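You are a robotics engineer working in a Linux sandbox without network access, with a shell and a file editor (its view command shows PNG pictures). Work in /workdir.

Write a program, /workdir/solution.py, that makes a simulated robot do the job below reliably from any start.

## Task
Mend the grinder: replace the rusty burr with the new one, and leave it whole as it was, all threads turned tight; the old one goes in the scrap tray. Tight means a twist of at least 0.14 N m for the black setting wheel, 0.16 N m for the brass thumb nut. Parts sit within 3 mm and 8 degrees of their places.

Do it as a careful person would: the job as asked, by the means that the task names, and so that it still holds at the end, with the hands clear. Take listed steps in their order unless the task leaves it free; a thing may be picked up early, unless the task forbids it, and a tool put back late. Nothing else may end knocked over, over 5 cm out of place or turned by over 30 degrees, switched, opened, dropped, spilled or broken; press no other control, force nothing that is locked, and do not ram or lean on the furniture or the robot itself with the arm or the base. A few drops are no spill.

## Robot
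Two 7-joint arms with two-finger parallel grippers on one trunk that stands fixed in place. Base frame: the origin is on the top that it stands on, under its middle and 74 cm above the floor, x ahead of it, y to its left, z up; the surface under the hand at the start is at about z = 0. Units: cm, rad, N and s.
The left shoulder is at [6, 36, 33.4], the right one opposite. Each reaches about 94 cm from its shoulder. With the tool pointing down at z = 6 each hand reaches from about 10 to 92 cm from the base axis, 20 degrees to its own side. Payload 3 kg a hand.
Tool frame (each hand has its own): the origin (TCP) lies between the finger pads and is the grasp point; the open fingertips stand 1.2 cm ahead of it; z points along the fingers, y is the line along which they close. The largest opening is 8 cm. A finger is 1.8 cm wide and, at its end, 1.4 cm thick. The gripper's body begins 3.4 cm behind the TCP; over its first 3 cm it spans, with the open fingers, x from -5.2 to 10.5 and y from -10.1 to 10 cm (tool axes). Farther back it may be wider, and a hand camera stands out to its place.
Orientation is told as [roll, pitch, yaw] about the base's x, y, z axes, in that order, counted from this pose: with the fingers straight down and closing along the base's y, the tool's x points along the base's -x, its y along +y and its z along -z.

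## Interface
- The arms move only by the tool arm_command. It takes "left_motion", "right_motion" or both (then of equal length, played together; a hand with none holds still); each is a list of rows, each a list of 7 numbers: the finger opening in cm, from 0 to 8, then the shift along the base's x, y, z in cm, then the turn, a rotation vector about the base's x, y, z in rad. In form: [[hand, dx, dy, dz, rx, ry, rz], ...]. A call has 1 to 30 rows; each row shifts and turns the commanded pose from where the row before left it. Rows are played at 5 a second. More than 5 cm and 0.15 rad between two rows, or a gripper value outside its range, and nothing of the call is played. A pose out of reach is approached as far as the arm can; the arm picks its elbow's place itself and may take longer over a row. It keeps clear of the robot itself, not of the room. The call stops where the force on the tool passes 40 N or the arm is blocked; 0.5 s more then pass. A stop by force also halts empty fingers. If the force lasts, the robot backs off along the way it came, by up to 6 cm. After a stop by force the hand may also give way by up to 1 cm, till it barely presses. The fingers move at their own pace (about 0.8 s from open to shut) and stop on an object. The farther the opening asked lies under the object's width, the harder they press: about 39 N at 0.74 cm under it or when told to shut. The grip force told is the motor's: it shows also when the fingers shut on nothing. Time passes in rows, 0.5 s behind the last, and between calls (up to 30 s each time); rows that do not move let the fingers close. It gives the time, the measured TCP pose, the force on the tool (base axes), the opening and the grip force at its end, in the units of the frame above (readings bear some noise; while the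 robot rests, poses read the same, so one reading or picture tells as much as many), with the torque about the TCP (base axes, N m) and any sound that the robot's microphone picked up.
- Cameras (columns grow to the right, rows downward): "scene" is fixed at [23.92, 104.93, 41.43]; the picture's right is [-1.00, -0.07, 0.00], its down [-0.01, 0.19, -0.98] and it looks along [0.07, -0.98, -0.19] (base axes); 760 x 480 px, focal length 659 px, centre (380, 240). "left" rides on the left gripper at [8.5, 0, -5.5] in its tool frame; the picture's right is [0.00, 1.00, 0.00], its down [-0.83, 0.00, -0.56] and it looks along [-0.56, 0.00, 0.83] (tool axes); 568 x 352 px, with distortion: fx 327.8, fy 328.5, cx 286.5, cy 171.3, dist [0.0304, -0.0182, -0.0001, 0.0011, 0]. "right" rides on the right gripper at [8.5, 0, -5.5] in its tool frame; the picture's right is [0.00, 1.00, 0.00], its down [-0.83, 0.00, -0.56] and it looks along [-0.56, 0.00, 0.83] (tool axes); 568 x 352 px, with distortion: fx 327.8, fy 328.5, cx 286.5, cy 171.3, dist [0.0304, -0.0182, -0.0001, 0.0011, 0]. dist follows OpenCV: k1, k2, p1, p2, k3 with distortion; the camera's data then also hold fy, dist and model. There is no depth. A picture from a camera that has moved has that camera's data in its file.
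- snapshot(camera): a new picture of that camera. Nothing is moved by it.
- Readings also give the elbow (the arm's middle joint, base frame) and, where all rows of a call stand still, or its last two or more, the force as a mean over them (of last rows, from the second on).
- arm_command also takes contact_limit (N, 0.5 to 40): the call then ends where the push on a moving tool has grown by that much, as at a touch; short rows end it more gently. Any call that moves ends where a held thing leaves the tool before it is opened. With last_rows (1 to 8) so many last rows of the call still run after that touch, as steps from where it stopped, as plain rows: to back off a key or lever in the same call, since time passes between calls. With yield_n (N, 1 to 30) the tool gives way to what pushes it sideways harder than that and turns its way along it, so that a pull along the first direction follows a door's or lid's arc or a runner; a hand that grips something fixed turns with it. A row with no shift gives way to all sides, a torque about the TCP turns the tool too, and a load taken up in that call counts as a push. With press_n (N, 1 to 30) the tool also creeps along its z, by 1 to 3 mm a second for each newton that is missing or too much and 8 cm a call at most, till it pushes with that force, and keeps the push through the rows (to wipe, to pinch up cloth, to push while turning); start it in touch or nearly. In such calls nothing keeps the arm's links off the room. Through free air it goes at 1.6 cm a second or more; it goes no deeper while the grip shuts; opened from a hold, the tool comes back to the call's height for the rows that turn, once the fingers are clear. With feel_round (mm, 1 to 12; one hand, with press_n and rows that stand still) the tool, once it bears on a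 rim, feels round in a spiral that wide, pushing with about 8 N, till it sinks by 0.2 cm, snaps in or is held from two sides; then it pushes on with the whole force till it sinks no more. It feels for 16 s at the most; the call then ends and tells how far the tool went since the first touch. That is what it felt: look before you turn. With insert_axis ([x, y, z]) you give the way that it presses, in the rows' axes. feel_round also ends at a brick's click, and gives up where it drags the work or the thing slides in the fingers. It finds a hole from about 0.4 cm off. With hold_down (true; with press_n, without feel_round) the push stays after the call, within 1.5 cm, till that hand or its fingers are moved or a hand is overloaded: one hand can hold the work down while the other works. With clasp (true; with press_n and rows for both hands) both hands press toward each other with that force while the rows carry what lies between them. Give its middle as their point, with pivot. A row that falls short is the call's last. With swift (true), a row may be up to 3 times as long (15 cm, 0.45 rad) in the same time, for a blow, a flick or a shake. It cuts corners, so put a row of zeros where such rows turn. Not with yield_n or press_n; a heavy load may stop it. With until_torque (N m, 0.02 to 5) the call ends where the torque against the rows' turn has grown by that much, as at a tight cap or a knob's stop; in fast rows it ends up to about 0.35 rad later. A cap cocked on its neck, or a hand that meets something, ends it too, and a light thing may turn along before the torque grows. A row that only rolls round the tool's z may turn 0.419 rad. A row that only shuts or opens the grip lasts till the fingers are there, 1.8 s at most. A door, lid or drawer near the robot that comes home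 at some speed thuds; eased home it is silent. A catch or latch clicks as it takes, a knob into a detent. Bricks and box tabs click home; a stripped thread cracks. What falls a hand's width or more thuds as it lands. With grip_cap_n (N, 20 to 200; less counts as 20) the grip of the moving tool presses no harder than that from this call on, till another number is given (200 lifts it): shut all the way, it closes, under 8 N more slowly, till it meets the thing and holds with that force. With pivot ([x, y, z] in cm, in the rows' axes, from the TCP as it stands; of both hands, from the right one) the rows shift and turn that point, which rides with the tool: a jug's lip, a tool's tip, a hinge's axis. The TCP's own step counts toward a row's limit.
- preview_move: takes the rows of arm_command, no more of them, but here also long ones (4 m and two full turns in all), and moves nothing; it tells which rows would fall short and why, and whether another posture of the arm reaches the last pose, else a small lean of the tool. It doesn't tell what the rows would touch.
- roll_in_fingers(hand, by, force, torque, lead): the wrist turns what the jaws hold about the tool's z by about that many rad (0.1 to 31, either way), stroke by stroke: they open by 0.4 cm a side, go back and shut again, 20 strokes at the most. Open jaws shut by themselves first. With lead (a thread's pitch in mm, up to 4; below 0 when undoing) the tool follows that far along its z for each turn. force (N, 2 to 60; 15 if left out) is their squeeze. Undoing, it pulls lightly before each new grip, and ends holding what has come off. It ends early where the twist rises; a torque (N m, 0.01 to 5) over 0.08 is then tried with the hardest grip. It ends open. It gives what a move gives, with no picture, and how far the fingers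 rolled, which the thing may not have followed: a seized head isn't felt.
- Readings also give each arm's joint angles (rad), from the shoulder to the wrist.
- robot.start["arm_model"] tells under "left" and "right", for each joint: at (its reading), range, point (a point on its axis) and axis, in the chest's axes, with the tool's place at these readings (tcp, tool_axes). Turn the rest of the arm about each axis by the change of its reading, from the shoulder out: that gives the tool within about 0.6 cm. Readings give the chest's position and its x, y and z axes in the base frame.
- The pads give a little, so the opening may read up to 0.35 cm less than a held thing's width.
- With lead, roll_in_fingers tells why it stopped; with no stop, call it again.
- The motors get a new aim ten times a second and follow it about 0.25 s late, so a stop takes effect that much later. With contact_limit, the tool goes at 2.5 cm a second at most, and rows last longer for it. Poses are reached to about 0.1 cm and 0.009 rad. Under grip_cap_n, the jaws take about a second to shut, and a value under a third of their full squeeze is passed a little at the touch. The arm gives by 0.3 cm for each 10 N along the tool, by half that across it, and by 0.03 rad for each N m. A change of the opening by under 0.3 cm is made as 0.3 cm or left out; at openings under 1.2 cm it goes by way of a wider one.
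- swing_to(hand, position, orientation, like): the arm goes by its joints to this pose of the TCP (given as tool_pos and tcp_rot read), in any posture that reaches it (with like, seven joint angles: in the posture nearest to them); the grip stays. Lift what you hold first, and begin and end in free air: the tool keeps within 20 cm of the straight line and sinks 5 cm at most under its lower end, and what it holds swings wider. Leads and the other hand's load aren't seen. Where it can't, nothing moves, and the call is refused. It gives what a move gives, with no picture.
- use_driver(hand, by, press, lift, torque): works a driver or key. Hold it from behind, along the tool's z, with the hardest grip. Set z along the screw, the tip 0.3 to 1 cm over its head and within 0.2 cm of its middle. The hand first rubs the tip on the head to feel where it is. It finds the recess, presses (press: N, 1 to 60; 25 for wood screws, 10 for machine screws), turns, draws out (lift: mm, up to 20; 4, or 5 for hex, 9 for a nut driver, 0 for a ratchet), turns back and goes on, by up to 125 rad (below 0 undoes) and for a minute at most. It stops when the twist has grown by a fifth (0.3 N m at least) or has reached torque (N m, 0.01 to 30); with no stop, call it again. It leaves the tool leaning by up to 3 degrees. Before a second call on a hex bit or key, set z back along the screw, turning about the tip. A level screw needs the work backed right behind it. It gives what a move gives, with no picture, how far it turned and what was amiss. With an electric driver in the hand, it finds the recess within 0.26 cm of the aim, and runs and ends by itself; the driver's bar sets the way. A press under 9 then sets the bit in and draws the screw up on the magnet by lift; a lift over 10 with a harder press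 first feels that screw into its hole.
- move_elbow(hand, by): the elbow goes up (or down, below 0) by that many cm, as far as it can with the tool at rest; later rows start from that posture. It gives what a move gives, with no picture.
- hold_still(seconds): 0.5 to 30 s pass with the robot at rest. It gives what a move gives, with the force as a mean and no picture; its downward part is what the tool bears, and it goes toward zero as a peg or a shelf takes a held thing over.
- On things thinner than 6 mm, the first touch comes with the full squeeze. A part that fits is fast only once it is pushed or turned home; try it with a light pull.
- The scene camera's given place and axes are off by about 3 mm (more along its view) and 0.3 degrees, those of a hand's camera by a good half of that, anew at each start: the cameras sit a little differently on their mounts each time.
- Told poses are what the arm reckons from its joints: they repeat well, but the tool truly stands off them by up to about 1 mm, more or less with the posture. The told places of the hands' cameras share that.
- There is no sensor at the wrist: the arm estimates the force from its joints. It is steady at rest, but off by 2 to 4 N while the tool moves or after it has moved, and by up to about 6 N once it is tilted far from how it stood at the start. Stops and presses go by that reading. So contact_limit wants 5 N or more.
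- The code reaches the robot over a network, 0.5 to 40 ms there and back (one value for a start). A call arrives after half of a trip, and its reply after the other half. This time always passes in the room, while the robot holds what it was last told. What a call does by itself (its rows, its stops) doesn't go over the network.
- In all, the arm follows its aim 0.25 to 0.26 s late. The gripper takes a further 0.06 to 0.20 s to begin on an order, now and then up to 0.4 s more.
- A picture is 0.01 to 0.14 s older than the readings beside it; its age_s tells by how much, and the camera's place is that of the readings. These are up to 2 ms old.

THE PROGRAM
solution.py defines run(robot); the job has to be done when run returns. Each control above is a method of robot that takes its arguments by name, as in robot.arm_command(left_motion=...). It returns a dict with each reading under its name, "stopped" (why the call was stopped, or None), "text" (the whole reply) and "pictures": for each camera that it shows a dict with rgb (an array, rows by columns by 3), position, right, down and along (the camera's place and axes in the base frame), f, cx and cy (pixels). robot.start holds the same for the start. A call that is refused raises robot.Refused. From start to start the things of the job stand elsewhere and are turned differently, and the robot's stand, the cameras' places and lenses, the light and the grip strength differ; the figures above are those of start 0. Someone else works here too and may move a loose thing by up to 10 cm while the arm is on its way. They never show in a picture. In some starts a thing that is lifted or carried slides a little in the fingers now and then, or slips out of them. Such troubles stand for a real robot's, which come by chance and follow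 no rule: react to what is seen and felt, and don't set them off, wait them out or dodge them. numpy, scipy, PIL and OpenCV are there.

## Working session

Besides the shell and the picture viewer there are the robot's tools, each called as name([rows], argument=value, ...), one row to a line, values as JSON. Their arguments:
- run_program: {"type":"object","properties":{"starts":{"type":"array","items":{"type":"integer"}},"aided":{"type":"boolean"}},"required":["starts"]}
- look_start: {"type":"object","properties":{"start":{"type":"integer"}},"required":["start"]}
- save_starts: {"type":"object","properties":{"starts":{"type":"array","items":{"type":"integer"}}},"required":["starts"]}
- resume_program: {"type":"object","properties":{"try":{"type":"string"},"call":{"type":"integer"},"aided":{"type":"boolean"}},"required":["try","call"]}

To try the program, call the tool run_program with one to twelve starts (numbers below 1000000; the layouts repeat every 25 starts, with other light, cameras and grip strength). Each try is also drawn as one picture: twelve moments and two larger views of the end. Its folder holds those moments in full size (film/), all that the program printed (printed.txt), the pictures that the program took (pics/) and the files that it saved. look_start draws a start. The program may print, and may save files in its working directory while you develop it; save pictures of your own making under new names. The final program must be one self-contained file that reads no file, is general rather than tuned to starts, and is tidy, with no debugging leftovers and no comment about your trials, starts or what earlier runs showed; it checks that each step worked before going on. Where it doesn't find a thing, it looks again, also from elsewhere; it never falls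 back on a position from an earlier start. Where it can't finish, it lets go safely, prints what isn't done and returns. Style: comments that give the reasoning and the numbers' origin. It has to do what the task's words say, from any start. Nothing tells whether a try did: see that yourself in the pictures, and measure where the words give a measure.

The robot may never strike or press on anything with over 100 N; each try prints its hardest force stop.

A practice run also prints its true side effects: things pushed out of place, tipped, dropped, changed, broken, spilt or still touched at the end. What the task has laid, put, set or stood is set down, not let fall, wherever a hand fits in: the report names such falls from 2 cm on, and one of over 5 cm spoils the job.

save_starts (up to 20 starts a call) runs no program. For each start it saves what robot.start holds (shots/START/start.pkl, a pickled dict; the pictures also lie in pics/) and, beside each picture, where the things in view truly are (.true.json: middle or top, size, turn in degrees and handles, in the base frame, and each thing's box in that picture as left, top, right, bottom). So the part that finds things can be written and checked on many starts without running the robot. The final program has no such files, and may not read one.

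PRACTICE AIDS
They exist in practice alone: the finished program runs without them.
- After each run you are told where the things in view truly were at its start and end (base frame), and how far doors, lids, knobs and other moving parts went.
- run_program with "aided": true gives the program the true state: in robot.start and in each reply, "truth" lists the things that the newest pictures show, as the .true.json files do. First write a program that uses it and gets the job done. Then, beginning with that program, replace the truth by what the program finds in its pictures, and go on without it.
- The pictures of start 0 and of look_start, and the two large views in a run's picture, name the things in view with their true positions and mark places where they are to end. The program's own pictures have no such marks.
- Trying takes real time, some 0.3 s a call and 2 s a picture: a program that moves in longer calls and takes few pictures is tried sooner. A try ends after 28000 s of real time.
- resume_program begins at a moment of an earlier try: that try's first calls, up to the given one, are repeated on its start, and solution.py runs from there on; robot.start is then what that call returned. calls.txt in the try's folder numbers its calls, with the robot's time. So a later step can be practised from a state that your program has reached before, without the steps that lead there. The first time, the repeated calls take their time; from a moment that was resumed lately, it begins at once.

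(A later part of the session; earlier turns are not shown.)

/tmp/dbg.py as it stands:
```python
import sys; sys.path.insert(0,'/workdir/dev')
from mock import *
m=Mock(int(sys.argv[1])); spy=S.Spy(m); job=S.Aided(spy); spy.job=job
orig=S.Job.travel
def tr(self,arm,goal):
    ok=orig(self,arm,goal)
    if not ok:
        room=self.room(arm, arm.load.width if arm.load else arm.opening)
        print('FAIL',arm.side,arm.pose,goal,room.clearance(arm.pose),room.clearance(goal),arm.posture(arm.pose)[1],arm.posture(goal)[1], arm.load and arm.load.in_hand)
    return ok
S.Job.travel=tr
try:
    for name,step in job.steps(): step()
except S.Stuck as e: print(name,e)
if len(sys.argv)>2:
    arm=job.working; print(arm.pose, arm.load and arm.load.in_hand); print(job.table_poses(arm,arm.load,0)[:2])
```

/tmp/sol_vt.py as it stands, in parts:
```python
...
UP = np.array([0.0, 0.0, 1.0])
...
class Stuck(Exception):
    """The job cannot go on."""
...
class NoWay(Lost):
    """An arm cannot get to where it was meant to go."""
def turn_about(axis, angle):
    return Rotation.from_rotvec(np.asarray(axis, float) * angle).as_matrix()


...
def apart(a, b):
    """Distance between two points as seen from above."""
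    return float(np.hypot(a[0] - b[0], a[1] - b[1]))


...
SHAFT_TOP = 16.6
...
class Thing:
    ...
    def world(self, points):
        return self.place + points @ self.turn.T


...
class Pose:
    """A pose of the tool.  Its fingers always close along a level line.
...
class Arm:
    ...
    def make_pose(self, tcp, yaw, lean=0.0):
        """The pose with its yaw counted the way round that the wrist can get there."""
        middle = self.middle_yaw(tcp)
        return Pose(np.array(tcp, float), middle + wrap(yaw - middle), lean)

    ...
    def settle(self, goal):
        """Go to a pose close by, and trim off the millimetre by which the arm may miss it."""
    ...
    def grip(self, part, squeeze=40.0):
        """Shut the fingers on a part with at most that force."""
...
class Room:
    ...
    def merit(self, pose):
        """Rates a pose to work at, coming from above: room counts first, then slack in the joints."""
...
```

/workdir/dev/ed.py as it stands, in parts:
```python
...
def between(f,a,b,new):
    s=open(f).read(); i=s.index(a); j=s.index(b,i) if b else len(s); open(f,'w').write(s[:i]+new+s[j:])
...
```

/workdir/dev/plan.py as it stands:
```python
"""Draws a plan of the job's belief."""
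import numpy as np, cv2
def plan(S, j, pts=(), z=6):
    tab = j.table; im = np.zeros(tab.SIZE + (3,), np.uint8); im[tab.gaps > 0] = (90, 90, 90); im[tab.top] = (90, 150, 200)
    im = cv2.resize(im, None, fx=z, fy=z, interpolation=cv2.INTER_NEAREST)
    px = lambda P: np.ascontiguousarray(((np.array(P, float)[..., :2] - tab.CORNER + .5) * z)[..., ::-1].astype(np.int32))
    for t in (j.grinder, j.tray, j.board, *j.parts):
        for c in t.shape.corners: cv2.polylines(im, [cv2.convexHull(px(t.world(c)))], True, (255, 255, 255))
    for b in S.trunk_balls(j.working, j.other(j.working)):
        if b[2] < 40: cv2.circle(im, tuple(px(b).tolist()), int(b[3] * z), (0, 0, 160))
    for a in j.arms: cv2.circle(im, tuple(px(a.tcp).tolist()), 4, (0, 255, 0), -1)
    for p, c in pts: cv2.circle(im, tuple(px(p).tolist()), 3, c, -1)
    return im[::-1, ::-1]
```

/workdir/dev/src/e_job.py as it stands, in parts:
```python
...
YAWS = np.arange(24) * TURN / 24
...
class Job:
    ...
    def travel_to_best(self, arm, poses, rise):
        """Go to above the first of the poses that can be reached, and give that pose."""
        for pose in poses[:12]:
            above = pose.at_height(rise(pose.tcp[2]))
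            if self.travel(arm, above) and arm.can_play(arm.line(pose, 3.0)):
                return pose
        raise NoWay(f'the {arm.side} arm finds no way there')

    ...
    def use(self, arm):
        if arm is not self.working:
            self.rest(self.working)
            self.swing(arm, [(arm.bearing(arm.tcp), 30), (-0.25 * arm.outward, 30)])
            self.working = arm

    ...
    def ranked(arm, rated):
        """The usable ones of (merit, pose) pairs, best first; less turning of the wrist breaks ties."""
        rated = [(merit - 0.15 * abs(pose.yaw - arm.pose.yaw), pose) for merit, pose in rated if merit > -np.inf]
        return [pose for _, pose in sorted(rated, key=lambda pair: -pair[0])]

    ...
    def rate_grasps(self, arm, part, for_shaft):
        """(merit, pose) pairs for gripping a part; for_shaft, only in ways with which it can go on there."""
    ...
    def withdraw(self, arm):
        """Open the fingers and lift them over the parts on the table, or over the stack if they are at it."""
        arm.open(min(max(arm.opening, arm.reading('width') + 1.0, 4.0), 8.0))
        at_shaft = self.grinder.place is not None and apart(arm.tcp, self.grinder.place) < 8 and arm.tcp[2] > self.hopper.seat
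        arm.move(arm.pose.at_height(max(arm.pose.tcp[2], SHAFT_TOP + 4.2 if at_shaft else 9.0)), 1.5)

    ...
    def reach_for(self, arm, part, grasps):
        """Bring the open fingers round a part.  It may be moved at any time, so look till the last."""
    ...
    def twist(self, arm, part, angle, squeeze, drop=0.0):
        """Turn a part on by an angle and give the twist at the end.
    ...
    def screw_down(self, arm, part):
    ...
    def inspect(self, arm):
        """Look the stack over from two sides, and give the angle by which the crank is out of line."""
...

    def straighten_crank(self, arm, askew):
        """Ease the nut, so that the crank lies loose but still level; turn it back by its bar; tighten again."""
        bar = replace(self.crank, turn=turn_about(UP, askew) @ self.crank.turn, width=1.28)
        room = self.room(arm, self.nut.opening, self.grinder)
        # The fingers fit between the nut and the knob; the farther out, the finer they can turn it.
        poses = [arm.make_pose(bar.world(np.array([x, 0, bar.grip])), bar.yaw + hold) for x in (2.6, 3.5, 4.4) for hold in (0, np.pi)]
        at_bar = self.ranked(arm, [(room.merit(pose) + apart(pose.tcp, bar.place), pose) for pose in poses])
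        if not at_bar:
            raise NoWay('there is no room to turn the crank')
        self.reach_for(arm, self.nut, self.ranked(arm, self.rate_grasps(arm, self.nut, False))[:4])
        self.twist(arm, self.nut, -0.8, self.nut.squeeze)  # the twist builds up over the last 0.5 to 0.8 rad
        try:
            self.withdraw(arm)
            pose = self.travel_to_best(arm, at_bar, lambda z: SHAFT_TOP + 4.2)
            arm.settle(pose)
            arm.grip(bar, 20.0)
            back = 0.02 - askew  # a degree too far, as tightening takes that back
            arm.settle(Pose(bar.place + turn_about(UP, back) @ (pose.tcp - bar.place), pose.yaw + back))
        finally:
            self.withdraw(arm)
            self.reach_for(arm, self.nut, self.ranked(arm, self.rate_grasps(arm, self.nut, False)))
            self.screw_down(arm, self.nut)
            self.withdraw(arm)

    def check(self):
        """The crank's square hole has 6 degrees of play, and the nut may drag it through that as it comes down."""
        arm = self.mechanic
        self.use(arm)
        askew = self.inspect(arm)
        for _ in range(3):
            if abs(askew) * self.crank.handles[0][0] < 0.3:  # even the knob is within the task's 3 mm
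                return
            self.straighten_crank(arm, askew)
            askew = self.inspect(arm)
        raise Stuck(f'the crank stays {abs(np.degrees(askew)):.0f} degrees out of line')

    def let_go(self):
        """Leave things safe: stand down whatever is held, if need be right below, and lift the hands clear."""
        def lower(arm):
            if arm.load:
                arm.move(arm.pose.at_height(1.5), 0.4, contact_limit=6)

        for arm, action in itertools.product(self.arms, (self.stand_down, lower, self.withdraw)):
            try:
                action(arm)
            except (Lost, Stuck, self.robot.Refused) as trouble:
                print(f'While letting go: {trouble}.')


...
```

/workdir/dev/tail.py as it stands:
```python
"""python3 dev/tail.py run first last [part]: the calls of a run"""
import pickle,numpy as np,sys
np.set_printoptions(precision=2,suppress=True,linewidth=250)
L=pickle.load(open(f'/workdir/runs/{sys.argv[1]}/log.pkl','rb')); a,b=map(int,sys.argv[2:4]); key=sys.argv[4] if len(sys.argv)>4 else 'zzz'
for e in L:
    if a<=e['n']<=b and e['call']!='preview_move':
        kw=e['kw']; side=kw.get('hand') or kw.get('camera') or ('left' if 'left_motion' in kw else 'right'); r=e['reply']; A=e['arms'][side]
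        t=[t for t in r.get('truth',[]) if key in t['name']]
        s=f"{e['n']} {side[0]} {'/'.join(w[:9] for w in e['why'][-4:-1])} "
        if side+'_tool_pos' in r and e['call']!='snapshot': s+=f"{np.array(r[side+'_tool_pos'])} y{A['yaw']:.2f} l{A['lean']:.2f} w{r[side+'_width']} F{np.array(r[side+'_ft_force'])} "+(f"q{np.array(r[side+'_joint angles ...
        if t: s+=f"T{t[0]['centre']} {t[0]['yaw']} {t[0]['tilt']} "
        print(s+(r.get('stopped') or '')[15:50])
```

```bash
cd /workdir; cat > /tmp/e1.py <<'EOF'
import sys; sys.path.insert(0,'dev')
from ed import *
between(E,'    def straighten_crank(self, arm, askew):','    def let_go(self):','''    def straighten_crank(self, arm, askew):
        """Ease the nut, so that the crank lies loose but still level; turn it back; tighten again."""
        crank = replace(self.crank, turn=turn_about(UP, askew) @ self.crank.turn)
        room = self.room(arm, self.nut.opening, self.grinder)
        # The farther out it is held, the finer it can be turned: by the knob if there is room, else across the bar.
        poses = [arm.make_pose(crank.world(crank.handles[0]), yaw) for yaw in YAWS]
        poses += [arm.make_pose(crank.world(np.array([x, 0, crank.grip])), crank.yaw + hold) for x in (2.6, 3.5, 4.4) for hold in (0, np.pi)]
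        poses = self.ranked(arm, [(room.merit(pose) + 2 * apart(pose.tcp, crank.place), pose) for pose in poses])
        if not poses:
            raise NoWay('there is no room to turn the crank')
        self.reach_for(arm, self.nut, self.ranked(arm, self.rate_grasps(arm, self.nut, False))[:4])
        self.twist(arm, self.nut, -0.8, self.nut.squeeze)  # the twist builds up over the last 0.5 to 0.8 rad
        try:
            self.withdraw(arm)
            pose = self.travel_to_best(arm, poses, lambda z: SHAFT_TOP + 4.5)
            arm.settle(pose)
            arm.grip(crank if apart(pose.tcp, crank.place) > 5 else replace(crank, width=1.28), 20.0)
            back = 0.02 - askew  # a degree too far, as tightening takes that back
            arm.settle(Pose(crank.place + turn_about(UP, back) @ (pose.tcp - crank.place), pose.yaw + back))
        finally:
            self.withdraw(arm)
            self.reach_for(arm, self.nut, self.ranked(arm, self.rate_grasps(arm, self.nut, False)))
            self.screw_down(arm, self.nut)
            self.withdraw(arm)

    def check(self):
        """The crank's square hole has 6 degrees of play, and the nut may drag it through that as it comes down."""
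        arm = self.mechanic
        self.use(arm)
        for tries_left in range(4, -1, -1):
            askew = self.inspect(arm)
            if abs(askew) * self.crank.handles[0][0] < 0.3:  # even the knob is within the task's 3 mm
                return
            if tries_left:
                self.straighten_crank(arm, askew)
        raise Stuck(f'the crank stays {abs(np.degrees(askew)):.0f} degrees out of line')

''')
EOF
cat dev/ed.py; python3 /tmp/e1.py; sed -n '/def straighten_crank/,/def let_go/p' dev/src/e_job.py | tail -22; cat dev/build.sh
```

```text
def sub(f,a,b,n=1):
    s=open(f).read(); assert s.count(a)>=1,(f,a); open(f,'w').write(s.replace(a,b) if n==0 else s.replace(a,b,n))
def between(f,a,b,new):
    s=open(f).read(); i=s.index(a); j=s.index(b,i) if b else len(s); open(f,'w').write(s[:i]+new+s[j:])
A,B,C,T,D,E=['/workdir/dev/src/'+n for n in ('a_head.py','b_shapes.py','c_vision.py','cz_table.py','d_arm.py','e_job.py')]
            arm.grip(crank if apart(pose.tcp, crank.place) > 5 else replace(crank, width=1.28), 20.0)
            back = 0.02 - askew  # a degree too far, as tightening takes that back
            arm.settle(Pose(crank.place + turn_about(UP, back) @ (pose.tcp - crank.place), pose.yaw + back))
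        finally:
            self.withdraw(arm)
            self.reach_for(arm, self.nut, self.ranked(arm, self.rate_grasps(arm, self.nut, False)))
            self.screw_down(arm, self.nut)
            self.withdraw(arm)

    def check(self):
        """The crank's square hole has 6 degrees of play, and the nut may drag it through that as it comes down."""
        arm = self.mechanic
        self.use(arm)
        for tries_left in range(4, -1, -1):
            askew = self.inspect(arm)
            if abs(askew) * self.crank.handles[0][0] < 0.3:  # even the knob is within the task's 3 mm
                return
            if tries_left:
                self.straighten_crank(arm, askew)
        raise Stuck(f'the crank stays {abs(np.degrees(askew)):.0f} degrees out of line')

    def let_go(self):
#!/bin/bash
# usage: build.sh [extra files]  -> /workdir/solution.py
cd /workdir/dev
cat src/[a-z]*_*.py "$@" > ../solution.py && python3 -m py_compile ../solution.py && wc -l ../solution.py
```

```bash
cd /workdir; dev/build.sh aid.py res.py; sed -n 150,160p runs/032_start122/calls.txt | cut -c1-200; cat dev/aid.py | head -90
```

```text
2000 ../solution.py
150 229.7 s arm_command
151 232.6 s arm_command
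152 233.3 s arm_command
153 235.6 s arm_command
154 237.3 s preview_move
155 238.8 s arm_command
156 239.9 s arm_command
157 240.6 s arm_command
158 240.9 s preview_move
159 242.0 s arm_command
160 244.1 s arm_command


# ======================= practice only: a log of the calls =======================
import pickle, time, traceback
NAMES = {'grinder': 'grinder body', 'scrap tray': 'scrap tray', 'board': 'spares board', 'thumb nut': 'brass thumb nut', 'crank': 'crank',
         'setting wheel': 'black setting wheel', 'hopper': 'brass hopper', 'rusty burr': 'rusty burr', 'new burr': 'new burr'}
TRUTH = {}
LOG = []
DIAG = []
shout = print
def print(*a): DIAG.append(f'[{SPY.n}] ' + ' '.join(map(str, a)))
class Spy:
    def __init__(s, robot):
        s.r = robot; s.start = robot.start; s.Refused = robot.Refused; s.n = 0; s.job = None; s.tag = ''; s.t = 0
        s.note(robot.start)
    def note(s, r):
        for t in r.get('truth', []):
            TRUTH[t['name']] = dict(t, n=s.n)
    def __getattr__(s, name):
        f = getattr(s.r, name)
        def call(**kw):
            r = f(**kw); s.n += 1; s.note(r); s.t = r.get('time_s', s.t)
            e = dict(n=s.n, call=name, tag=s.tag, why=[f.name for f in traceback.extract_stack()[-7:-1]], kw=kw, reply={k: v for k, v in r.items() if k not in ('pictures', 'text')})
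            if 'pictures' in r:
                e['cam'] = {c: {k: v for k, v in p.items() if k != 'rgb'} for c, p in r['pictures'].items()}
            j = s.job
            if j:
                e['arms'] = {a.side: dict(aim=a.aim, tcp=a.tcp, turn=a.turn, width=a.reading('width'), load=a.load and a.load.name, in_hand=a.load and a.load.in_hand, mount=a.mount.copy(), yaw=a.pose.yaw, lean=a.pose.lean) for a in j.arms}
                e['belief'] = {t.name: (t.place, t.turn, getattr(t, 'mounted', None)) for t in (j.grinder, j.tray, j.board, *j.parts)}
            LOG.append(e)
            if name == 'preview_move':
                for k in r:
                    if 'fall short' in k: DIAG.append(f'   preview {s.n} {s.tag} {r[k][r[k].find('('):][:70]}')
            if name == 'arm_command':
                for k in r:
                    if 'out of reach' in k or 'sound' in k or 'heard' in k or 'leant' in k: DIAG.append(f'   call {s.n} {s.tag} {k} {str(r[k])[:120]}')
                if r['stopped'] and 'as much as was asked' not in r['stopped']: DIAG.append(f"   stop {s.n} {s.tag} {r['stopped'][:90]}")
            return r
        return call


_fit = fit
def fit(thing, views, slack, *a, **k):
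    p = thing.place; q = _fit(thing, views, slack, *a, **k)
    who = traceback.extract_stack()[-2].name
    if who not in ('find', 'recognise', 'fit_best'):
        FITS.append((SPY.n, who, thing.name, q, p, thing.place, thing.turn))
        if q < 0.45: DIAG.append(f'   low {SPY.n} {who} {thing.name} {q:.2f}')
    return q
_recognise = recognise
def recognise(part, views, spot, others, propped):
    e = _recognise(part, views, spot, others, propped); q = e + .3 * colour_share(part, views); t = TRUTH.get(NAMES[part.name], {})
    DIAG.append(f'   recognise {SPY.n} {part.name} q {q:.2f} views {len(views)} at {np.round(part.world(part.shape.extremes.mean(0)), 1)} tilt {np.degrees(part.tilt):.0f} yaw {np.degrees(part.yaw):.0f}; true {t.get("centre")} {t.get("tilt")} {t.get("yaw")} edges {e:.2f}')
    return e
FITS = []
JOB = Job
def run(robot):
    global SPY
    SPY = spy = Spy(robot); job = JOB(spy); spy.job = job
    t0 = time.process_time()
    try:
        for name, step in job.steps():
            spy.tag = name
            step()
            print(name, 'ok t=%.0f call %d' % (spy.t, spy.n), job.working.side[0])
        end = 'DONE cpu %.0f' % (time.process_time() - t0)
    except (Lost, Stuck, robot.Refused) as trouble:
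        end = f'STOPPED {spy.tag}: {trouble}'
        job.let_go()
    except Exception:
        end = 'CRASH ' + traceback.format_exc()[-300:]; print(traceback.format_exc())
    print(end); shout(end)
    pickle.dump(LOG, open('log.pkl', 'wb')); pickle.dump(FITS, open('fits.pkl', 'wb'))
    open('diag.txt', 'w').write('\n'.join(DIAG) + '\n')
```

resume_program(try="032_start122", call=157, aided=true)

```text
start 122: the program ran to its end; ended at 1154 s after 725 calls; force stops 1, the hardest at 40 N; side effects: none; picture: runs/034_start122/film.png
truly, at the start (base frame, cm): grinder body middle [22.4, -13.6, 8.3], turned -44.0 degrees; new burr middle [14.7, 5.6, 1.9], turned -124.0 degrees; brass hopper middle [22.4, -13.6, 10.0], turned -44.0 degrees; crank middle [25.0, -16.1, 16.3], turned -44.0 degrees; black setting wheel middle [22.4, -13.6, 13.7], turned -44.0 degrees; brass thumb nut middle [22.4, -13.6, 16.4], turned -44.0 degrees; scrap top [53.4, -34.1, 0.4], turned -43.0 degrees; coffee maker brew button middle [59.0, 20.2, 37.2], slid to -0.0 (shut 0.0, open 0.3); coffee maker water tank middle [66.3, 17.1, 27.7], turned -135.0 degrees; capsule coffee maker middle [59.4, 24.0, 28.5], turned -135.0 degrees; spice grinder leaflet middle [50.0, -1.4, 13.3], turned -40.0 degrees; coffee maker lid middle [54.3, 29.1, 39.9], turned to -0.0 degrees (shut 0.0, open 85.0); capsule coffee maker cord middle [78.0, 12.9, 18.9]; capsule coffee maker plug middle [83.0, 13.1, 27.5], turned -135.0 degrees; scrap tray middle [53.4, -34.1, 1.1], turned -43.0 degrees
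truly, at the end (base frame, cm): grinder body middle [22.3, -13.7, 8.3], turned -44.0 degrees; new burr middle [22.3, -13.6, 9.0], turned -123.0 degrees; brass hopper middle [22.3, -13.7, 10.0], turned -45.0 degrees; crank middle [24.9, -16.2, 16.3], turned -45.0 degrees; black setting wheel middle [22.3, -13.7, 13.7], turned 122.0 degrees; brass thumb nut middle [22.3, -13.7, 16.4], turned 122.0 degrees; rusty burr middle [53.9, -34.4, 1.7], turned 139.0 degrees; scrap top [53.4, -34.1, 0.4], turned -43.0 degrees; spares board middle [11.5, 5.0, 0.5], turned -35.0 degrees; spice grinder leaflet middle [50.1, -1.4, 13.3], turned -40.0 degrees
truly, parts that move: coffee maker brew button slides from 0 (shut) to 3 (open) mm: -0 at the start, -0 to -0 on the way, -0 at the end; coffee maker lid turns from 0 (shut) to 85 (open) degrees: -0 at the start, -0 to -0 on the way, -0 at the end
DONE cpu 168
```

```bash
cd /workdir; grep -v "preview" runs/034_start122/diag.txt | cut -c1-230 | head -70
```

```text
   stop 4 restore stopped in row 11 (left hand): the force on the tool passed its limit at 40 N (the reading
[35] restore ok t=302 call 35 l
   recognise 51 setting wheel q 0.63 views 2 at [ 35.2 -17.1   1.5] tilt 58 yaw 59; true [35.2, -17.1, 1.7] 120 165.0 edges 0.48
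[72] Trying again: the setting wheel needs a fresh look.
   recognise 86 setting wheel q 0.83 views 2 at [ 40.8 -15.2   0.6] tilt 0 yaw 3; true [40.8, -15.3, 0.6] 180 125.0 edges 0.58
[86] take off the setting wheel ok t=386 call 86 l
[127] take off the hopper ok t=432 call 127 l
   call 150 put the rusty burr in the tray the left forearm leant on something, up to 11 N 
   call 151 put the rusty burr in the tray the left forearm leant on something, up to 9 N 
[153] put the rusty burr in the tray ok t=467 call 153 l
[185] put on the new burr ok t=506 call 185 l
[215] put on the hopper ok t=539 call 215 l
   low 234 see_load setting wheel 0.41
   stop 242 put on the setting wheel tight stopped in row 2 (left hand): it sank and bears again, or is held from two sides; the comm
[242] Trying again: the setting wheel slides over its thread, so it is upside down.
[251] Trying again: the setting wheel needs a fresh look.
   recognise 265 setting wheel q 0.91 views 2 at [ 41.  -22.    0.6] tilt 0 yaw 0; true [41.0, -22.1, 0.9] 168 107.0 edges 0.68
[288] Trying again: the setting wheel needs a fresh look.
   recognise 302 setting wheel q 0.85 views 2 at [19.4  2.3  0.6] tilt 0 yaw 1; true [19.5, 2.2, 0.6] 0 128.0 edges 0.60
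   stop 318 put on the setting wheel tight stopped in row 4 (left hand): the held thing left the tool; the commanded pose is now the 
[318] Trying again: the setting wheel slipped out of the fingers.
   recognise 333 setting wheel q 0.82 views 2 at [19.4  2.1  0.5] tilt 0 yaw 1; true [19.4, 2.0, 0.6] 0 121.0 edges 0.58
[418] The setting wheel is tight, at 0.40 N m.
[420] put on the setting wheel tight ok t=800 call 420 l
[450] put on the crank ok t=829 call 450 l
   stop 466 put on the thumb nut tight stopped in row 3 (left hand): the held thing left the tool; the commanded pose is now the 
[466] Trying again: the thumb nut slipped out of the fingers.
   recognise 480 thumb nut q 0.86 views 2 at [ 38.  -21.9   1. ] tilt 0 yaw 0; true [38.1, -22.0, 0.9] 180 -154.0 edges 0.60
[503] Trying again: the thumb nut needs a fresh look.
   recognise 517 thumb nut q 0.85 views 2 at [ 34.4 -26.8   1.2] tilt 90 yaw -166; true [34.6, -26.8, 1.3] 90 105.0 edges 0.62
[536] Trying again: the thumb nut needs a fresh look.
   recognise 550 thumb nut q 0.88 views 2 at [ 31.7 -34.5   1. ] tilt 0 yaw -6; true [31.7, -34.5, 0.9] 0 155.0 edges 0.64
[637] The thumb nut is tight, at 0.29 N m.
[639] put on the thumb nut tight ok t=1070 call 639 l
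[647] askew -4.6 -5.0 [22.3, -13.7, 8.3]
[715] The thumb nut is tight, at 0.27 N m.
[725] askew -0.6 -1.0 [22.3, -13.7, 8.3]
[725] check the work ok t=1154 call 725 l
[725] DONE cpu 168
```

```bash
cd /workdir; grep -l "leant" runs/*/diag.txt | tail -20; echo; grep "leant" runs/02[5-9]*/diag.txt runs/03*/diag.txt | cut -c1-200 | tail -20; python3 dev/tail.py 034_start122 140 154 zzz 1| cut -c1-260; grep -il "leant\|lean" runs/03[02]*/printed.txt runs/03[02]*/calls.txt
```

```text
runs/025_start41/diag.txt
runs/025_start43/diag.txt
runs/025_start46/diag.txt
runs/028_start44/diag.txt
runs/028_start49/diag.txt
runs/034_start122/diag.txt

runs/025_start46/diag.txt:   call 426 put on the thumb nut the left forearm leant on something, up to 23 N 
runs/028_start44/diag.txt:   call 300 toss the thumb nut the right forearm leant on something, up to 52 N 
runs/028_start44/diag.txt:   call 301 toss the thumb nut the right forearm leant on something, up to 10 N 
runs/028_start44/diag.txt:   call 302 toss the thumb nut the right forearm leant on something, up to 45 N 
runs/028_start44/diag.txt:   call 303 toss the thumb nut the right forearm leant on something, up to 6 N 
runs/028_start44/diag.txt:   call 311 toss the thumb nut the right forearm leant on something, up to 43 N 
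runs/028_start44/diag.txt:   call 312 toss the thumb nut the right forearm leant on something, up to 57 N 
runs/028_start44/diag.txt:   call 313 toss the thumb nut the right forearm leant on something, up to 43 N 
runs/028_start44/diag.txt:   call 314 toss the thumb nut the right forearm leant on something, up to 4 N 
runs/028_start44/diag.txt:   call 322 toss the thumb nut the right forearm leant on something, up to 26 N 
runs/028_start44/diag.txt:   call 323 toss the thumb nut the right forearm leant on something, up to 48 N 
runs/028_start44/diag.txt:   call 324 toss the thumb nut the right forearm leant on something, up to 42 N 
runs/028_start44/diag.txt:   call 325 toss the thumb nut the right forearm leant on something, up to 11 N 
runs/028_start44/diag.txt:   call 334 toss the thumb nut the right forearm leant on something, up to 45 N 
runs/028_start44/diag.txt:   call 335 toss the thumb nut the right forearm leant on something, up to 44 N 
runs/028_start44/diag.txt:   call 336 toss the thumb nut the right forearm leant on something, up to 12 N 
runs/028_start44/diag.txt:   call 337 toss the thumb nut the right forearm leant on something, up to 5 N 
runs/028_start49/diag.txt:   call 65 flip the new burr the left forearm leant on something, up to 115 N 
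runs/034_start122/diag.txt:   call 150 put the rusty burr in the tray the left forearm leant on something, up to 11 N 
runs/034_start122/diag.txt:   call 151 put the rusty burr in the tray the left forearm leant on something, up to 9 N 
140 l bring/take/grip [ 22.29 -13.73   9.45] y-1.03 l0.77 w3.34 F[ 2.9 -1.3  2.6] q[ 1.02  0.73  0.22  1.64 -0.    1.54  0.22] e[19. 12. 52.] 
141 l draw_off/move/play [ 22.21 -13.66  19.67] y-1.03 l0.77 w3.34 F[-0.9 -1.  -0.6] q[1.   0.57 0.24 1.62 0.02 1.71 0.23] e[17. 15. 56.] 
143 l travel_to/travel/play [23.41 -8.71 19.64] y-0.98 l0.00 w3.34 F[-1.8 -3.1 -0.5] q[ 0.95  0.01  0.25  2.45 -0.01  0.68  0.24] e[ 9. 28. 65.] 
144 l travel_to/travel/play [30.71 -5.15 19.62] y-0.81 l0.00 w3.34 F[-2.1 -3.9 -0.9] q[ 0.86  0.01  0.17  2.45 -0.    0.68  0.23] e[10. 29. 65.] 
145 l travel_to/travel/play [ 53.73 -34.28  19.69] y-4.14 l0.55 w3.34 F[ 0.5  2.1 -1.7] q[ 0.6   0.99  0.54  1.2  -0.71  0.54 -2.8 ] e[29. 15. 45.] 
146 l travel_to/travel/play [ 53.65 -34.28   7.56] y-4.14 l0.55 w3.34 F[-0.6  0.2 -2.2] q[ 0.67  1.21  0.45  1.1  -0.78  0.4  -2.76] e[29. 13. 38.] 
148 l bring/set_down/see 
149 l set_down/move/play [ 53.62 -34.23   3.97] y-4.14 l0.55 w3.34 F[ 0.6  0.8 -1.5] q[ 0.69  1.29  0.43  1.04 -0.78  0.38 -2.76] e[29. 13. 35.] 
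150 l set_down/move/play [ 53.78 -34.38   2.48] y-4.14 l0.55 w3.34 F[ 0.4 -0.4  3.2] q[ 0.7   1.34  0.43  0.98 -0.78  0.37 -2.77] e[29. 12. 33.] 
151 l set_down/release/open [ 53.79 -34.35   2.48] y-4.14 l0.55 w4.37 F[ 1.6 -1.1 -0.6] q[ 0.7   1.33  0.43  0.99 -0.78  0.37 -2.77] e[29. 12. 33.] 
152 l shift/move/play [ 53.71 -34.25   7.98] y-4.14 l0.55 w4.37 F[ 0.9 -0.6 -1. ] q[ 0.66  1.2   0.46  1.11 -0.77  0.41 -2.77] e[29. 13. 38.] 
153 l bring/set_down/see 
154 l take/reach_for/open [ 53.7  -34.25   7.97] y-4.14 l0.55 w4.98 F[ 1.2 -0.7 -0.8] q[ 0.66  1.2   0.46  1.11 -0.77  0.41 -2.77] e[29. 13. 38.] 
```

```bash
cd /workdir; cat dev/src/cz_table.py; ls runs/034_start122/film runs/034_start122/pics | head -40
```

```text
class Table:
    """Where the table top is free, on a grid of 1 cm.  All else counts as a wall."""

    CORNER = np.array([-14.0, -70.0])
    SIZE = (98, 141)
    LOW_WALL = 28.0  # within the table's outline: a little over the leaflet that stands there
    HIGH_WALL = 42.0  # beyond it: the tallest thing on the counter

    def __init__(self, views):
        self.cells = np.dstack([*(np.indices(self.SIZE) + self.CORNER[:, None, None]), np.zeros(self.SIZE)])
        self.views = views
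        bare = np.any([sample(self.bare(view), view.project(self.cells)) > 0.5 for view in views], axis=0)
        # The counter is of wood too, but its side parts it from the top on which the robot stands.
        self.top = self.main_patch(ndimage.binary_opening(bare, np.ones((3, 3))), 45)
        self.wall_in([], [])

    @staticmethod
    def bare(view):
        """The wood in a picture, with the lamps' glare on it."""
        wood = view.colours['wood'] > 0
        holes, count = ndimage.label(ndimage.binary_fill_holes(wood) & ~wood)
        shade = ndimage.mean(view.colours['dark'] + view.colours['blue'], holes, np.arange(count + 1))
        return (wood | ((holes > 0) & (shade[holes] < 0.1))).astype(np.float32)

    def wall_in(self, things, posts):
        """Leave as wall only what neither the things, which may move, nor the robot's posts account for."""
        strange, covered = np.zeros((2, *self.SIZE), bool)
        for view in self.views:
            pixels = view.project(self.cells)
            shown, behind = sample(view.clear, pixels) > 0.5, sample(view.cover(things, 6), pixels) > 0
            strange |= shown & ~behind
            covered |= shown & behind
        free = self.top | (covered & ~strange)
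        for post in posts:
            free |= np.linalg.norm(self.cells[..., :2] - post[:2], axis=2) < 17
        free |= ~ndimage.binary_opening(~free, np.ones((3, 3)))
        self.gaps = ndimage.distance_transform_edt(free)
        within = cv2.fillConvexPoly(np.zeros(self.SIZE), cv2.convexHull(np.argwhere(self.top)[:, ::-1].astype(np.int32)), 1)
        self.heights = np.where(free, 0, np.where(within, self.LOW_WALL, self.HIGH_WALL))
        self.lean_leaflet()
        roof = (self.cells + self.heights[..., None] * UP)[::4, ::4][~free[::4, ::4]]
        faces = [self.cells[(self.heights >= z) & ndimage.binary_dilation(self.heights < z)][::2] + z * UP
                 for z in np.arange(3.5, self.HIGH_WALL + 1, 3.5)]
        self.walls = np.vstack([roof, *faces])

    def lean_leaflet(self):
        """The leaflet leans back from a straight foot 42 cm long, which leaves room for a hand.

        Of its 30 degrees 20 are counted, as the higher links of the arm are only roughly known.
        """
        leaflet = self.main_patch(self.heights == self.LOW_WALL, 60)
        if leaflet.any():
            depths = self.cells[leaflet] @ np.array([heading(angle) for angle in np.linspace(-1.3, 1.3, 261)]).T
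            depths -= depths.min(0)
            depth = depths[:, np.argmax((depths < 2.5).sum(0))]
            if (depth < 2.5).sum() > 2 * 35:  # else its foot does not show, and it stays a sheer wall
                self.heights[leaflet] = np.minimum(3.5 + depth / np.tan(np.radians(20)), self.LOW_WALL)

    def main_patch(self, mask, reach):
        """The patch of a mask that has the most cells within that reach of the robot."""
        patches, _ = ndimage.label(mask)
        near = patches[mask & (np.linalg.norm(self.cells, axis=2) < reach)]
        return mask & (patches == np.argmax(np.bincount(near, minlength=1)))

    def places(self, step=1):
        """The places on the top, and those that things on it may hide."""
        return self.cells[::step, ::step][ndimage.distance_transform_edt(~self.top)[::step, ::step] < 9]

    def hides(self, eye, points):
        """Whether a wall stands between an eye and each point."""
        rays = points + np.linspace(0.05, 0.95, 10)[:, None, None] * (eye - points)
        return (ndimage.map_coordinates(self.heights, (rays[..., :2] - self.CORNER).T, order=0) > rays[..., 2].T).any(1)

    def gap(self, points):
        return ndimage.map_coordinates(self.gaps, (points[:, :2] - self.CORNER).T, order=1)


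runs/034_start122/film:
00_0s.png
01_40s.png
02_80s.png
03_123s.png
04_181s.png
05_257s.png
06_367s.png
07_509s.png
08_710s.png
09_831s.png
10_997s.png
11_1154s.png

runs/034_start122/pics:
194_left.json
194_left.png
195_right.json
195_right.png
198_left.json
198_left.png
199_right.json
199_right.png
211_left.json
211_left.png
215_left.json
215_left.png
219_left.json
219_left.png
222_left.json
222_left.png
226_left.json
226_left.png
232_left.json
232_left.png
236_left.json
236_left.png
243_left.json
243_left.png
250_left.json
```

```bash
cd /workdir; cat dev/dbg.py | head -60; cat dev/data.py | head -60; ls dev; ls -d runs/*start22 runs/*start47 runs/*start72 runs/*start97 2>/dev/null
```

```text
import sys; sys.path.insert(0,'/workdir/dev')
from mock import *
from plan import plan
np.set_printoptions(precision=2,suppress=True,linewidth=200)
def upto(n,name=None):
    S.TRUTH.clear(); m=Mock(n); spy=S.SPY=S.Spy(m); j=S.Job(spy); spy.job=j
    try:
        for nm,step in j.steps():
            if nm==name: return j
            spy.tag=nm; step()
    except (S.Lost,S.Stuck) as e: print('stopped',e)
    return j
"""Loads the pictures of a run with their camera data, truth and the arm's state."""
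import pickle, glob, os, numpy as np, cv2
def load(run):
    L = pickle.load(open(f'{run}/log.pkl', 'rb')); out = []; truth = {}
    files = sorted(f for f in glob.glob(f'{run}/pics/*.png') if not os.path.basename(f).startswith('000_'))
    files.sort(key=lambda f: int(os.path.basename(f).split('_')[0]))
    snaps = [e for e in L if e['call'] == 'snapshot']
    for e, f in zip(snaps, files):
        side = e['kw']['camera']; assert side in f, (f, side)
        pic = dict(e['cam'][side], rgb=cv2.imread(f)[..., ::-1].copy())
        now = {t['name']: t for t in e['reply'].get('truth', [])}
        truth = {**truth, **now}
        out.append(dict(file=f, side=side, pic=pic, now=now, truth=truth, arm=e['arms'][side], tag=e['tag'], belief=e['belief'], n=e['n'], why=e.get('why')))
    return out
import json
def load_clean(run, width=4.0):
    """Pictures of a clean run; the tool's pose follows from the camera's."""
    CAM = np.array([[0, 1, 0], [-.83, 0, -.56], [-.56, 0, .83]]) / [[1], [1.00125], [1.00125]]; out = []
    for f in sorted((f for f in glob.glob(f'{run}/pics/*.png') if not os.path.basename(f).startswith('000_')), key=lambda f: int(os.path.basename(f).split('_')[0])):
        j = json.load(open(f[:-4] + '.json')); R = np.array([j['right'], j['down'], j['along']]).T @ CAM
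        out.append(dict(file=f, n=int(os.path.basename(f).split('_')[0]), side=f[:-4].split('_')[-1], pic=dict(j, rgb=cv2.imread(f)[..., ::-1].copy()),
                        arm=dict(tcp=np.array(j['position']) - R @ [8.5, 0, -5.5], turn=R, width=width if len(out) > 3 else 8.0)))
    return out
aid.py
aid_old.py
base0.py
build.sh
bundle.py
data.py
dbg.py
e1.py
e10.py
e11.py
e12.py
e13.py
e14.py
e15.py
e16.py
e2.py
e3.py
e4.py
e5.py
e6.py
e7.py
e8.py
e9.py
ed.py
mock.py
mocks.sh
mont.py
plan.py
plans.py
plans_now.py
res.py
sab.py
src
survey_only.py
t_ease.py
t_home.py
t_leaf.py
t_leaf2.py
t_line.py
t_load.py
t_lump.py
t_prop.py
t_q10.py
t_q11.py
t_q12.py
t_q13.py
t_q5.py
t_q6.py
t_q7.py
t_q8.py
t_q9.py
t_spin.py
t_survey.py
t_twist.py
tail.py
trace.py
unused.py
vt.py
```

View /workdir/runs/034_start122/film.png

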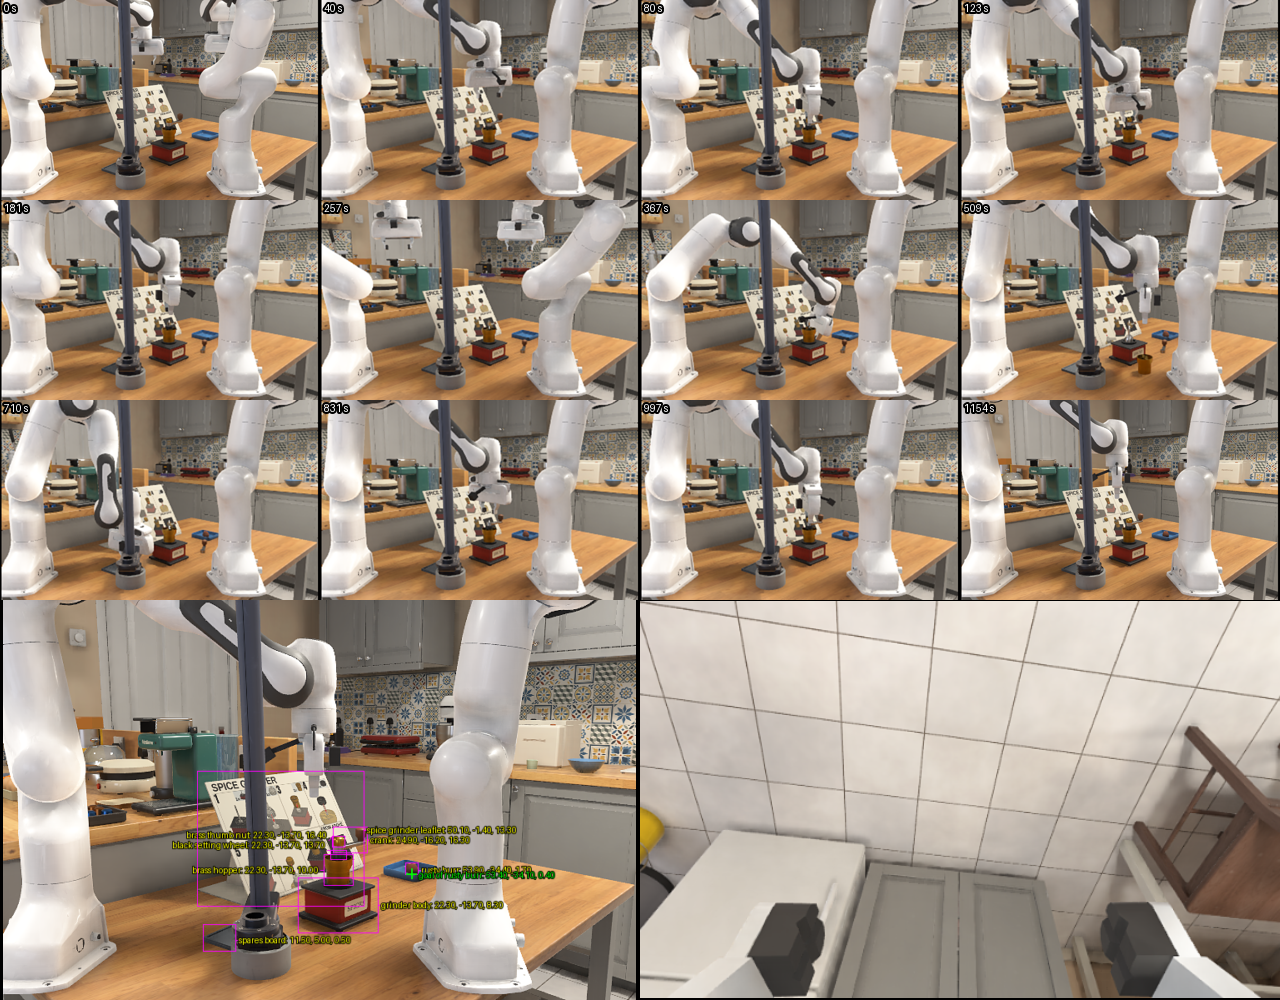

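```bash
cd /workdir; cat dev/t_leaf2.py | head -50; cat dev/mock.py | head -120
```

```text
import sys; sys.path.insert(0,'/workdir/dev')
from vt import *
import pickle
from scipy import ndimage
seen=pickle.load(open('/workdir/v/leaf.pkl','rb')); ims=[]
for n,(run,D,T) in sorted(seen.items()):
    V=views(D); tb=S.Table(V); TH=things(T); st=[stacked(TH)]+[TH[k] for k in ('scrap tray','board','new burr') if k in TH]
    tb.wall_in(st,[(0,0),(6,36),(6,-36)])
    L=T['spice grinder leaflet']; c=np.array(L['centre'])*[1,1,0]; R=S.turn_about(S.UP,np.radians(L['yaw']))
    within=cv2.fillConvexPoly(np.zeros(tb.SIZE),cv2.convexHull(np.argwhere(tb.top)[:,::-1].astype(np.int32)),1)
    H=tb.heights if hasattr(tb,'heights') else np.where(tb.gaps>0,0,np.where(within,28,42))
    im=cv2.applyColorMap((H*6).astype(np.uint8),cv2.COLORMAP_VIRIDIS)[...,::-1].copy(); im=cv2.resize(im,None,fx=2,fy=2,interpolation=cv2.INTER_NEAREST)
    box=np.array([[21,-9.65,0],[21,9.65,0],[-21,9.65,0],[-21,-9.65,0]])@R.T+c
    cv2.polylines(im,[np.round((box[:,1::-1]-tb.CORNER[::-1]+.5)*2).astype(np.int32)],True,(255,0,0),1); cv2.putText(im,str(n),(3,14),0,.5,(255,255,255)); ims.append(im)
    loc=(tb.cells-c)@R; inside=(abs(loc[...,0])<21)&(abs(loc[...,1])<9.65); true=np.minimum((loc[...,1]+9.65)/.577,26.5)
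    ex=(H-true)[inside&(H>0)]; fr=inside&(loc[...,1]<0)
    print(n,'min excess %.1f'%ex.min(),'n<-2:',(ex<-2).sum(),'median excess front %.1f'%np.median((H-true)[fr]),end=' | ')
sheet(ims,5)
"""Kinematic stand-in for the robot with crude pictures, to exercise the code: [DROP=p] python3 mock.py start..."""
import sys, pickle, json, glob, importlib.util, numpy as np, time, os, cv2
from scipy.spatial.transform import Rotation as Rot
spec = importlib.util.spec_from_file_location('sol', os.environ.get('SOL', '/workdir/solution.py')); S = importlib.util.module_from_spec(spec); sys.modules['sol']=S; spec.loader.exec_module(S)
os.chdir('/tmp')
sys.path.insert(0, '/workdir/dev'); from data import load
DROP = float(os.environ.get('DROP', 0)); SEED = int(os.environ.get('SEED', 0))
COL = {'grinder': (90, 90, 90), 'scrap tray': (100, 140, 200), 'board': (130, 130, 130), 'thumb nut': (210, 160, 30), 'hopper': (200, 150, 30), 'crank': (170, 170, 170),
       'setting wheel': (50, 50, 50), 'rusty burr': (130, 60, 40), 'new burr': (180, 180, 180)}
FLIP = np.diag([1., -1, -1])
CAM = np.array([[0, 1, 0], [-.83, 0, -.56], [-.56, 0, .83]]) / [[1], [1.00125], [1.00125]]
class Mock:
    class Refused(Exception): pass
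    def __init__(s, n):
        s.start = pickle.load(open(f'/workdir/shots/{n % 25}/start.pkl', 'rb')); s.T = {}; s.rng = np.random.default_rng(n + 1000 * SEED)
        D = load(sorted(glob.glob(f'/workdir/runs/02[0-5]*_start{n}'))[0]); s.pics = {h: [d['pic'] for d in D[:4] if d['side'] == h] for h in ('left', 'right')}
        for f in glob.glob(f'/workdir/shots/{n % 25}/pics/*.true.json'):
            for t in json.load(open(f))['things']: s.T[t['name']] = t
        for d in D[::-1]: s.T.update(d['now'])
        if 'scrap tray' not in s.T: s.T['scrap tray'] = dict(name='scrap tray', centre=s.T['scrap']['top'], yaw=s.T['scrap']['yaw'], tilt=0, foot_top_z=[0, 2.2])
        if 'spares board' not in s.T: s.T['spares board'] = s.T['new burr']
        g = s.T['grinder body']; s.g = np.array(g['centre'][:2]); s.P = {}; s.fixed = []
        for k, sh in (('grinder', S.BODY), ('scrap tray', S.TRAY), ('board', S.BOARD)):
            t = S.Thing(k, sh); t.stand([*s.T[S.NAMES[k]]['centre'][:2], 0], np.radians(s.T[S.NAMES[k]]['yaw'])); s.fixed.append(t)
        for p in S.make_parts():
            if p.mounted: p.stand([*s.g, p.seat], np.radians(g['yaw']))
            else: p.stand([*s.T['new burr']['centre'][:2], 0.6], 0)
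            p.ang = 0.0; s.P[p.name] = p
        s.A = {h: dict(p=np.array(s.start[h + '_tool_pos']), R=Rot.from_euler('xyz', s.start[h + '_tcp_rot']).as_matrix() @ S.TOOL_DOWN, w=8.0, held=None, M=0, F=0) for h in ('left', 'right')}
        s.t = 0; s.drops = []; s.wood = {}
    def reply(s, stopped=None):
        r = dict(stopped=stopped, time_s=s.t)
        for h, a in s.A.items():
            r.update({h + '_tool_pos': list(a['p']), h + '_tcp_rot': list(Rot.from_matrix(a['R'] @ S.TOOL_DOWN).as_euler('xyz')), h + '_width': a['w'], h + '_joint angles': [0] * 7, h + '_elbow': [0] * 3, h + '_moment': [0, 0, a['M']], h + '_ft_force': [0, 0, a['F']]})
        r['truth'] = [dict(name=S.NAMES[p.name], centre=list(np.round(p.world(p.shape.extremes.mean(0)), 1).tolist()), yaw=round(np.degrees(p.yaw)), tilt=round(np.degrees(p.tilt))) for p in s.P.values()]; return r
    def snapshot(s, camera):
        if s.pics[camera]: return dict(pictures={camera: s.pics[camera].pop(0)})
        a = s.A[camera]; eye = a['p'] + a['R'] @ [8.5, 0, -5.5]; ax = a['R'] @ CAM.T
        cast = next(x for x in S.SPY.job.arms if x.side == camera).cast; gain = np.exp([cast[0], 0, -cast[1]])
        im = np.zeros((352, 568, 3), np.uint8); im[:] = (193, 140, 91)
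        def px(P):
            L = (P - eye) @ ax; return np.round((L[:, :2] / np.maximum(L[:, 2:], .5) * 328 + [286.5, 171.3]) * 16).clip(-1e6, 1e6).astype(np.int32)
        items = [(t, k) for t in s.fixed[1:] + s.fixed[:1] for k in range(len(t.shape.corners)) if k < 3]
        items += sorted([(t, k) for t in s.P.values() for k in range(len(t.shape.corners))], key=lambda i: i[0].world(i[0].shape.corners[i[1]].mean(0))[2] + .001 * i[1])
        for t, k in items:
            C = t.world(t.shape.corners[k])
            if ((C - eye) @ ax[:, 2]).min() < 1: continue
            h = cv2.convexHull(px(C)); c = np.array(COL[t.name]); cv2.fillConvexPoly(im, h, (c * (1 - .1 * k)).tolist(), cv2.LINE_AA, 4)
            cv2.polylines(im, [h], True, (c * (.6 - .1 * k)).tolist(), 1, cv2.LINE_AA, 4)
            if k == min(len(t.shape.corners), 3) - 1:
                for rim in t.shape.rims:
                    if ((eye - t.world(rim[0])) @ t.turn[:, 2] > 0) == (rim[0, 2] > .3): cv2.polylines(im, [px(t.world(rim))], True, (c * .5).tolist(), 1, cv2.LINE_AA, 4)
        im = np.clip(im * gain + s.rng.normal(0, 1.5, im.shape), 0, 255).astype(np.uint8)
        return dict(truth=s.reply()['truth'], pictures={camera: dict(rgb=im, position=eye, right=ax[:, 0], down=ax[:, 1], along=ax[:, 2], f=328., cx=286.5, cy=171.3)})
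    def swing_to(s, hand, position, orientation, like):
        s.A[hand].update(p=np.array(position), R=Rot.from_euler('xyz', orientation).as_matrix() @ S.TOOL_DOWN); return s.reply()
    def move_elbow(s, **kw): return s.reply()
    hold_still = move_elbow
    def preview_move(s, **kw): return {}
    def level(s, p):
        return next((z for t, z in zip(s.fixed[1:], (.4, .6)) if np.abs((p - t.place) @ t.turn)[:2].max() < 4.8), 0)
    def settle(s, p):
        if S.apart(p.place, s.g) < 1: return
        def laid(rest):  # the rest, turned about the vertical, that is nearest to the present turn
            return max((S.turn_about(S.UP, y) @ rest for y in np.radians(np.arange(0, 360, 1))), key=lambda R: R[:, 2] @ p.turn[:, 2] + (.3 if p.holds else .01) * R[:, 0] @ p.turn[:, 0])
        rests = p.rests if p.name != 'setting wheel' else [p.rests[1] if abs(p.turn[2, 2]) < .375 else p.rests[0] if p.turn[2, 2] > 0 else FLIP]
        R = max(map(laid, rests), key=lambda R: R[:, 2] @ p.turn[:, 2]); c = p.shape.extremes.mean(0); w = p.world(c)
        p.lay(c, np.array([*w[:2], s.level(w)]), R)
    def leaf(s):
        L = s.T['spice grinder leaflet']; return np.array(L['centre']) * [1, 1, 0], S.turn_about(S.UP, np.radians(L['yaw']))
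    def leaf_gap(s, a):
        if 'spice grinder leaflet' not in s.T: return
        c, R = s.leaf(); P = (S.hand_corners(a['w']) @ a['R'].T + a['p'] - c) @ R
        d = np.max([np.abs(P[:, 0]) - 21, P[:, 1] - 9.65, P[:, 2] - 26.5, (-9.65 + .577 * P[:, 2] - P[:, 1]) * .866], axis=0).min(); s.least = min(getattr(s, 'least', 99), d)
    def drop(s, a):
        p = a['held']; a.update(held=None, w=0); j = S.SPY.job
        for k in range(300):
            w = np.array([*a['p'][:2] + s.rng.normal(0, 7 + k / 10, 2), 0])
            if os.environ.get('LEAF'):
                c, R = s.leaf(); w = c + R @ [s.rng.uniform(-21, 21), -9.65 - p.width / 2 - (4 if p.name == 'crank' else 0) - s.rng.uniform(0.3, 4), 0]
            if j.table.gap(w[None])[0] > (1 if os.environ.get('LEAF') else 4) and all(S.apart(w, t.place) > 12 for t in s.fixed) and all(S.apart(w, q.place) > 7 for q in s.P.values() if q is not p) and np.hypot(*w[:2]) > 12 and np.hypot(w[0] - 6, abs(w[1]) - 36) > 15: break
        p.lay(p.shape.extremes.mean(0), w, S.turn_about(S.UP, s.rng.uniform(0, 6.3)) @ (FLIP if p.name == 'setting wheel' and s.rng.random() < float(os.environ.get('FLIP', .4)) else p.rests[s.rng.integers(len(p.rests))]))
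        s.drops.append((p.name[:7], np.round(w[:2]).astype(int).tolist(), round(np.degrees(p.tilt)))); S.DIAG.append(f'   DROP {s.drops[-1]}')
    def arm_command(s, **kw):
        h = 'left' if 'left_motion' in kw else 'right'; a = s.A[h]; rows = np.array(kw[h + '_motion']); assert len(rows) <= 30
        s.t += 0.5
        for r in rows:
            s.t += 0.2
            assert np.linalg.norm(r[1:4]) <= 5 and (np.linalg.norm(r[4:]) <= 0.15 or (abs(r[6]) <= .419 and not r[4:6].any())) and 0 <= r[0] <= 8, r
            if r[0] > 0:
                if a['held']: s.settle(a['held'])
                s.t += 0.6 * (a['w'] != r[0]); a.update(w=r[0], held=None, M=0)
            elif not a['held'] and a['w']:
                d = lambda p: min(np.linalg.norm(p.world(q) - a['p']) for q in (p.grip * S.UP, *p.handles))
                s.t += 0.8; p = min(s.P.values(), key=lambda p: np.linalg.norm(p.place + p.grip * S.UP - a['p']) if S.apart(p.place, s.g) < 1 else d(p))
                if d(p) < 1: a.update(w=p.width, held=p)
                else: a['w'] = 0
            dR = Rot.from_rotvec(r[4:]).as_matrix(); p = a['held']; old = a['p']
            a['p'] = a['p'] + r[1:4]; a['R'] = dR @ a['R']; s.leaf_gap(a)
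            if p:
                p.place = a['p'] + dR @ (p.place - old); p.turn = dR @ p.turn
                on = S.apart(p.place, s.g) < 0.3
                if on and p.turn[2, 2] > 0 and p.pitch and p.place[2] < p.seat + p.entry + 0.25:
                    full = p.entry / p.pitch * S.TURN
                    p.ang = np.clip(p.ang + r[6], -1, full); a['M'] = 0.3 * max(0, -p.ang)
                    if p.ang < full: p.place[2] = p.seat + p.entry * p.ang / full
                floor = p.seat + p.entry * (p.ang > 1 and p.turn[2, 2] > 0) if on else s.level(p.place); low = p.place[2] if on and p.turn[2, 2] > 0 else p.world(p.shape.extremes)[:, 2].min()
                if 'contact_limit' in kw and r[3] < 0 and low < floor:
                    a['p'][2] += floor - low; p.place[2] += floor - low
                    return s.reply('as much as was asked')
                if np.linalg.norm(r[1:4]) > 2 and s.rng.random() < DROP and len(s.drops) < int(os.environ.get('MAXD', 5)) and os.environ.get('ONLY', '') in p.name:
                    s.drop(a); return s.reply('the held thing left the tool')
        return s.reply()
S.Arm.raise_elbow = lambda s: None
if __name__ == '__main__':
    import io, contextlib
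    for n in map(int, sys.argv[1:]):
        S.TRUTH.clear(); S.LOG.clear(); S.DIAG.clear(); m = Mock(n); buf = io.StringIO()
        with contextlib.redirect_stdout(buf): S.run(m)
        out = list(S.DIAG); open(f'/tmp/mock{n}.txt', 'w').write('\n'.join(out) + '\n')
```

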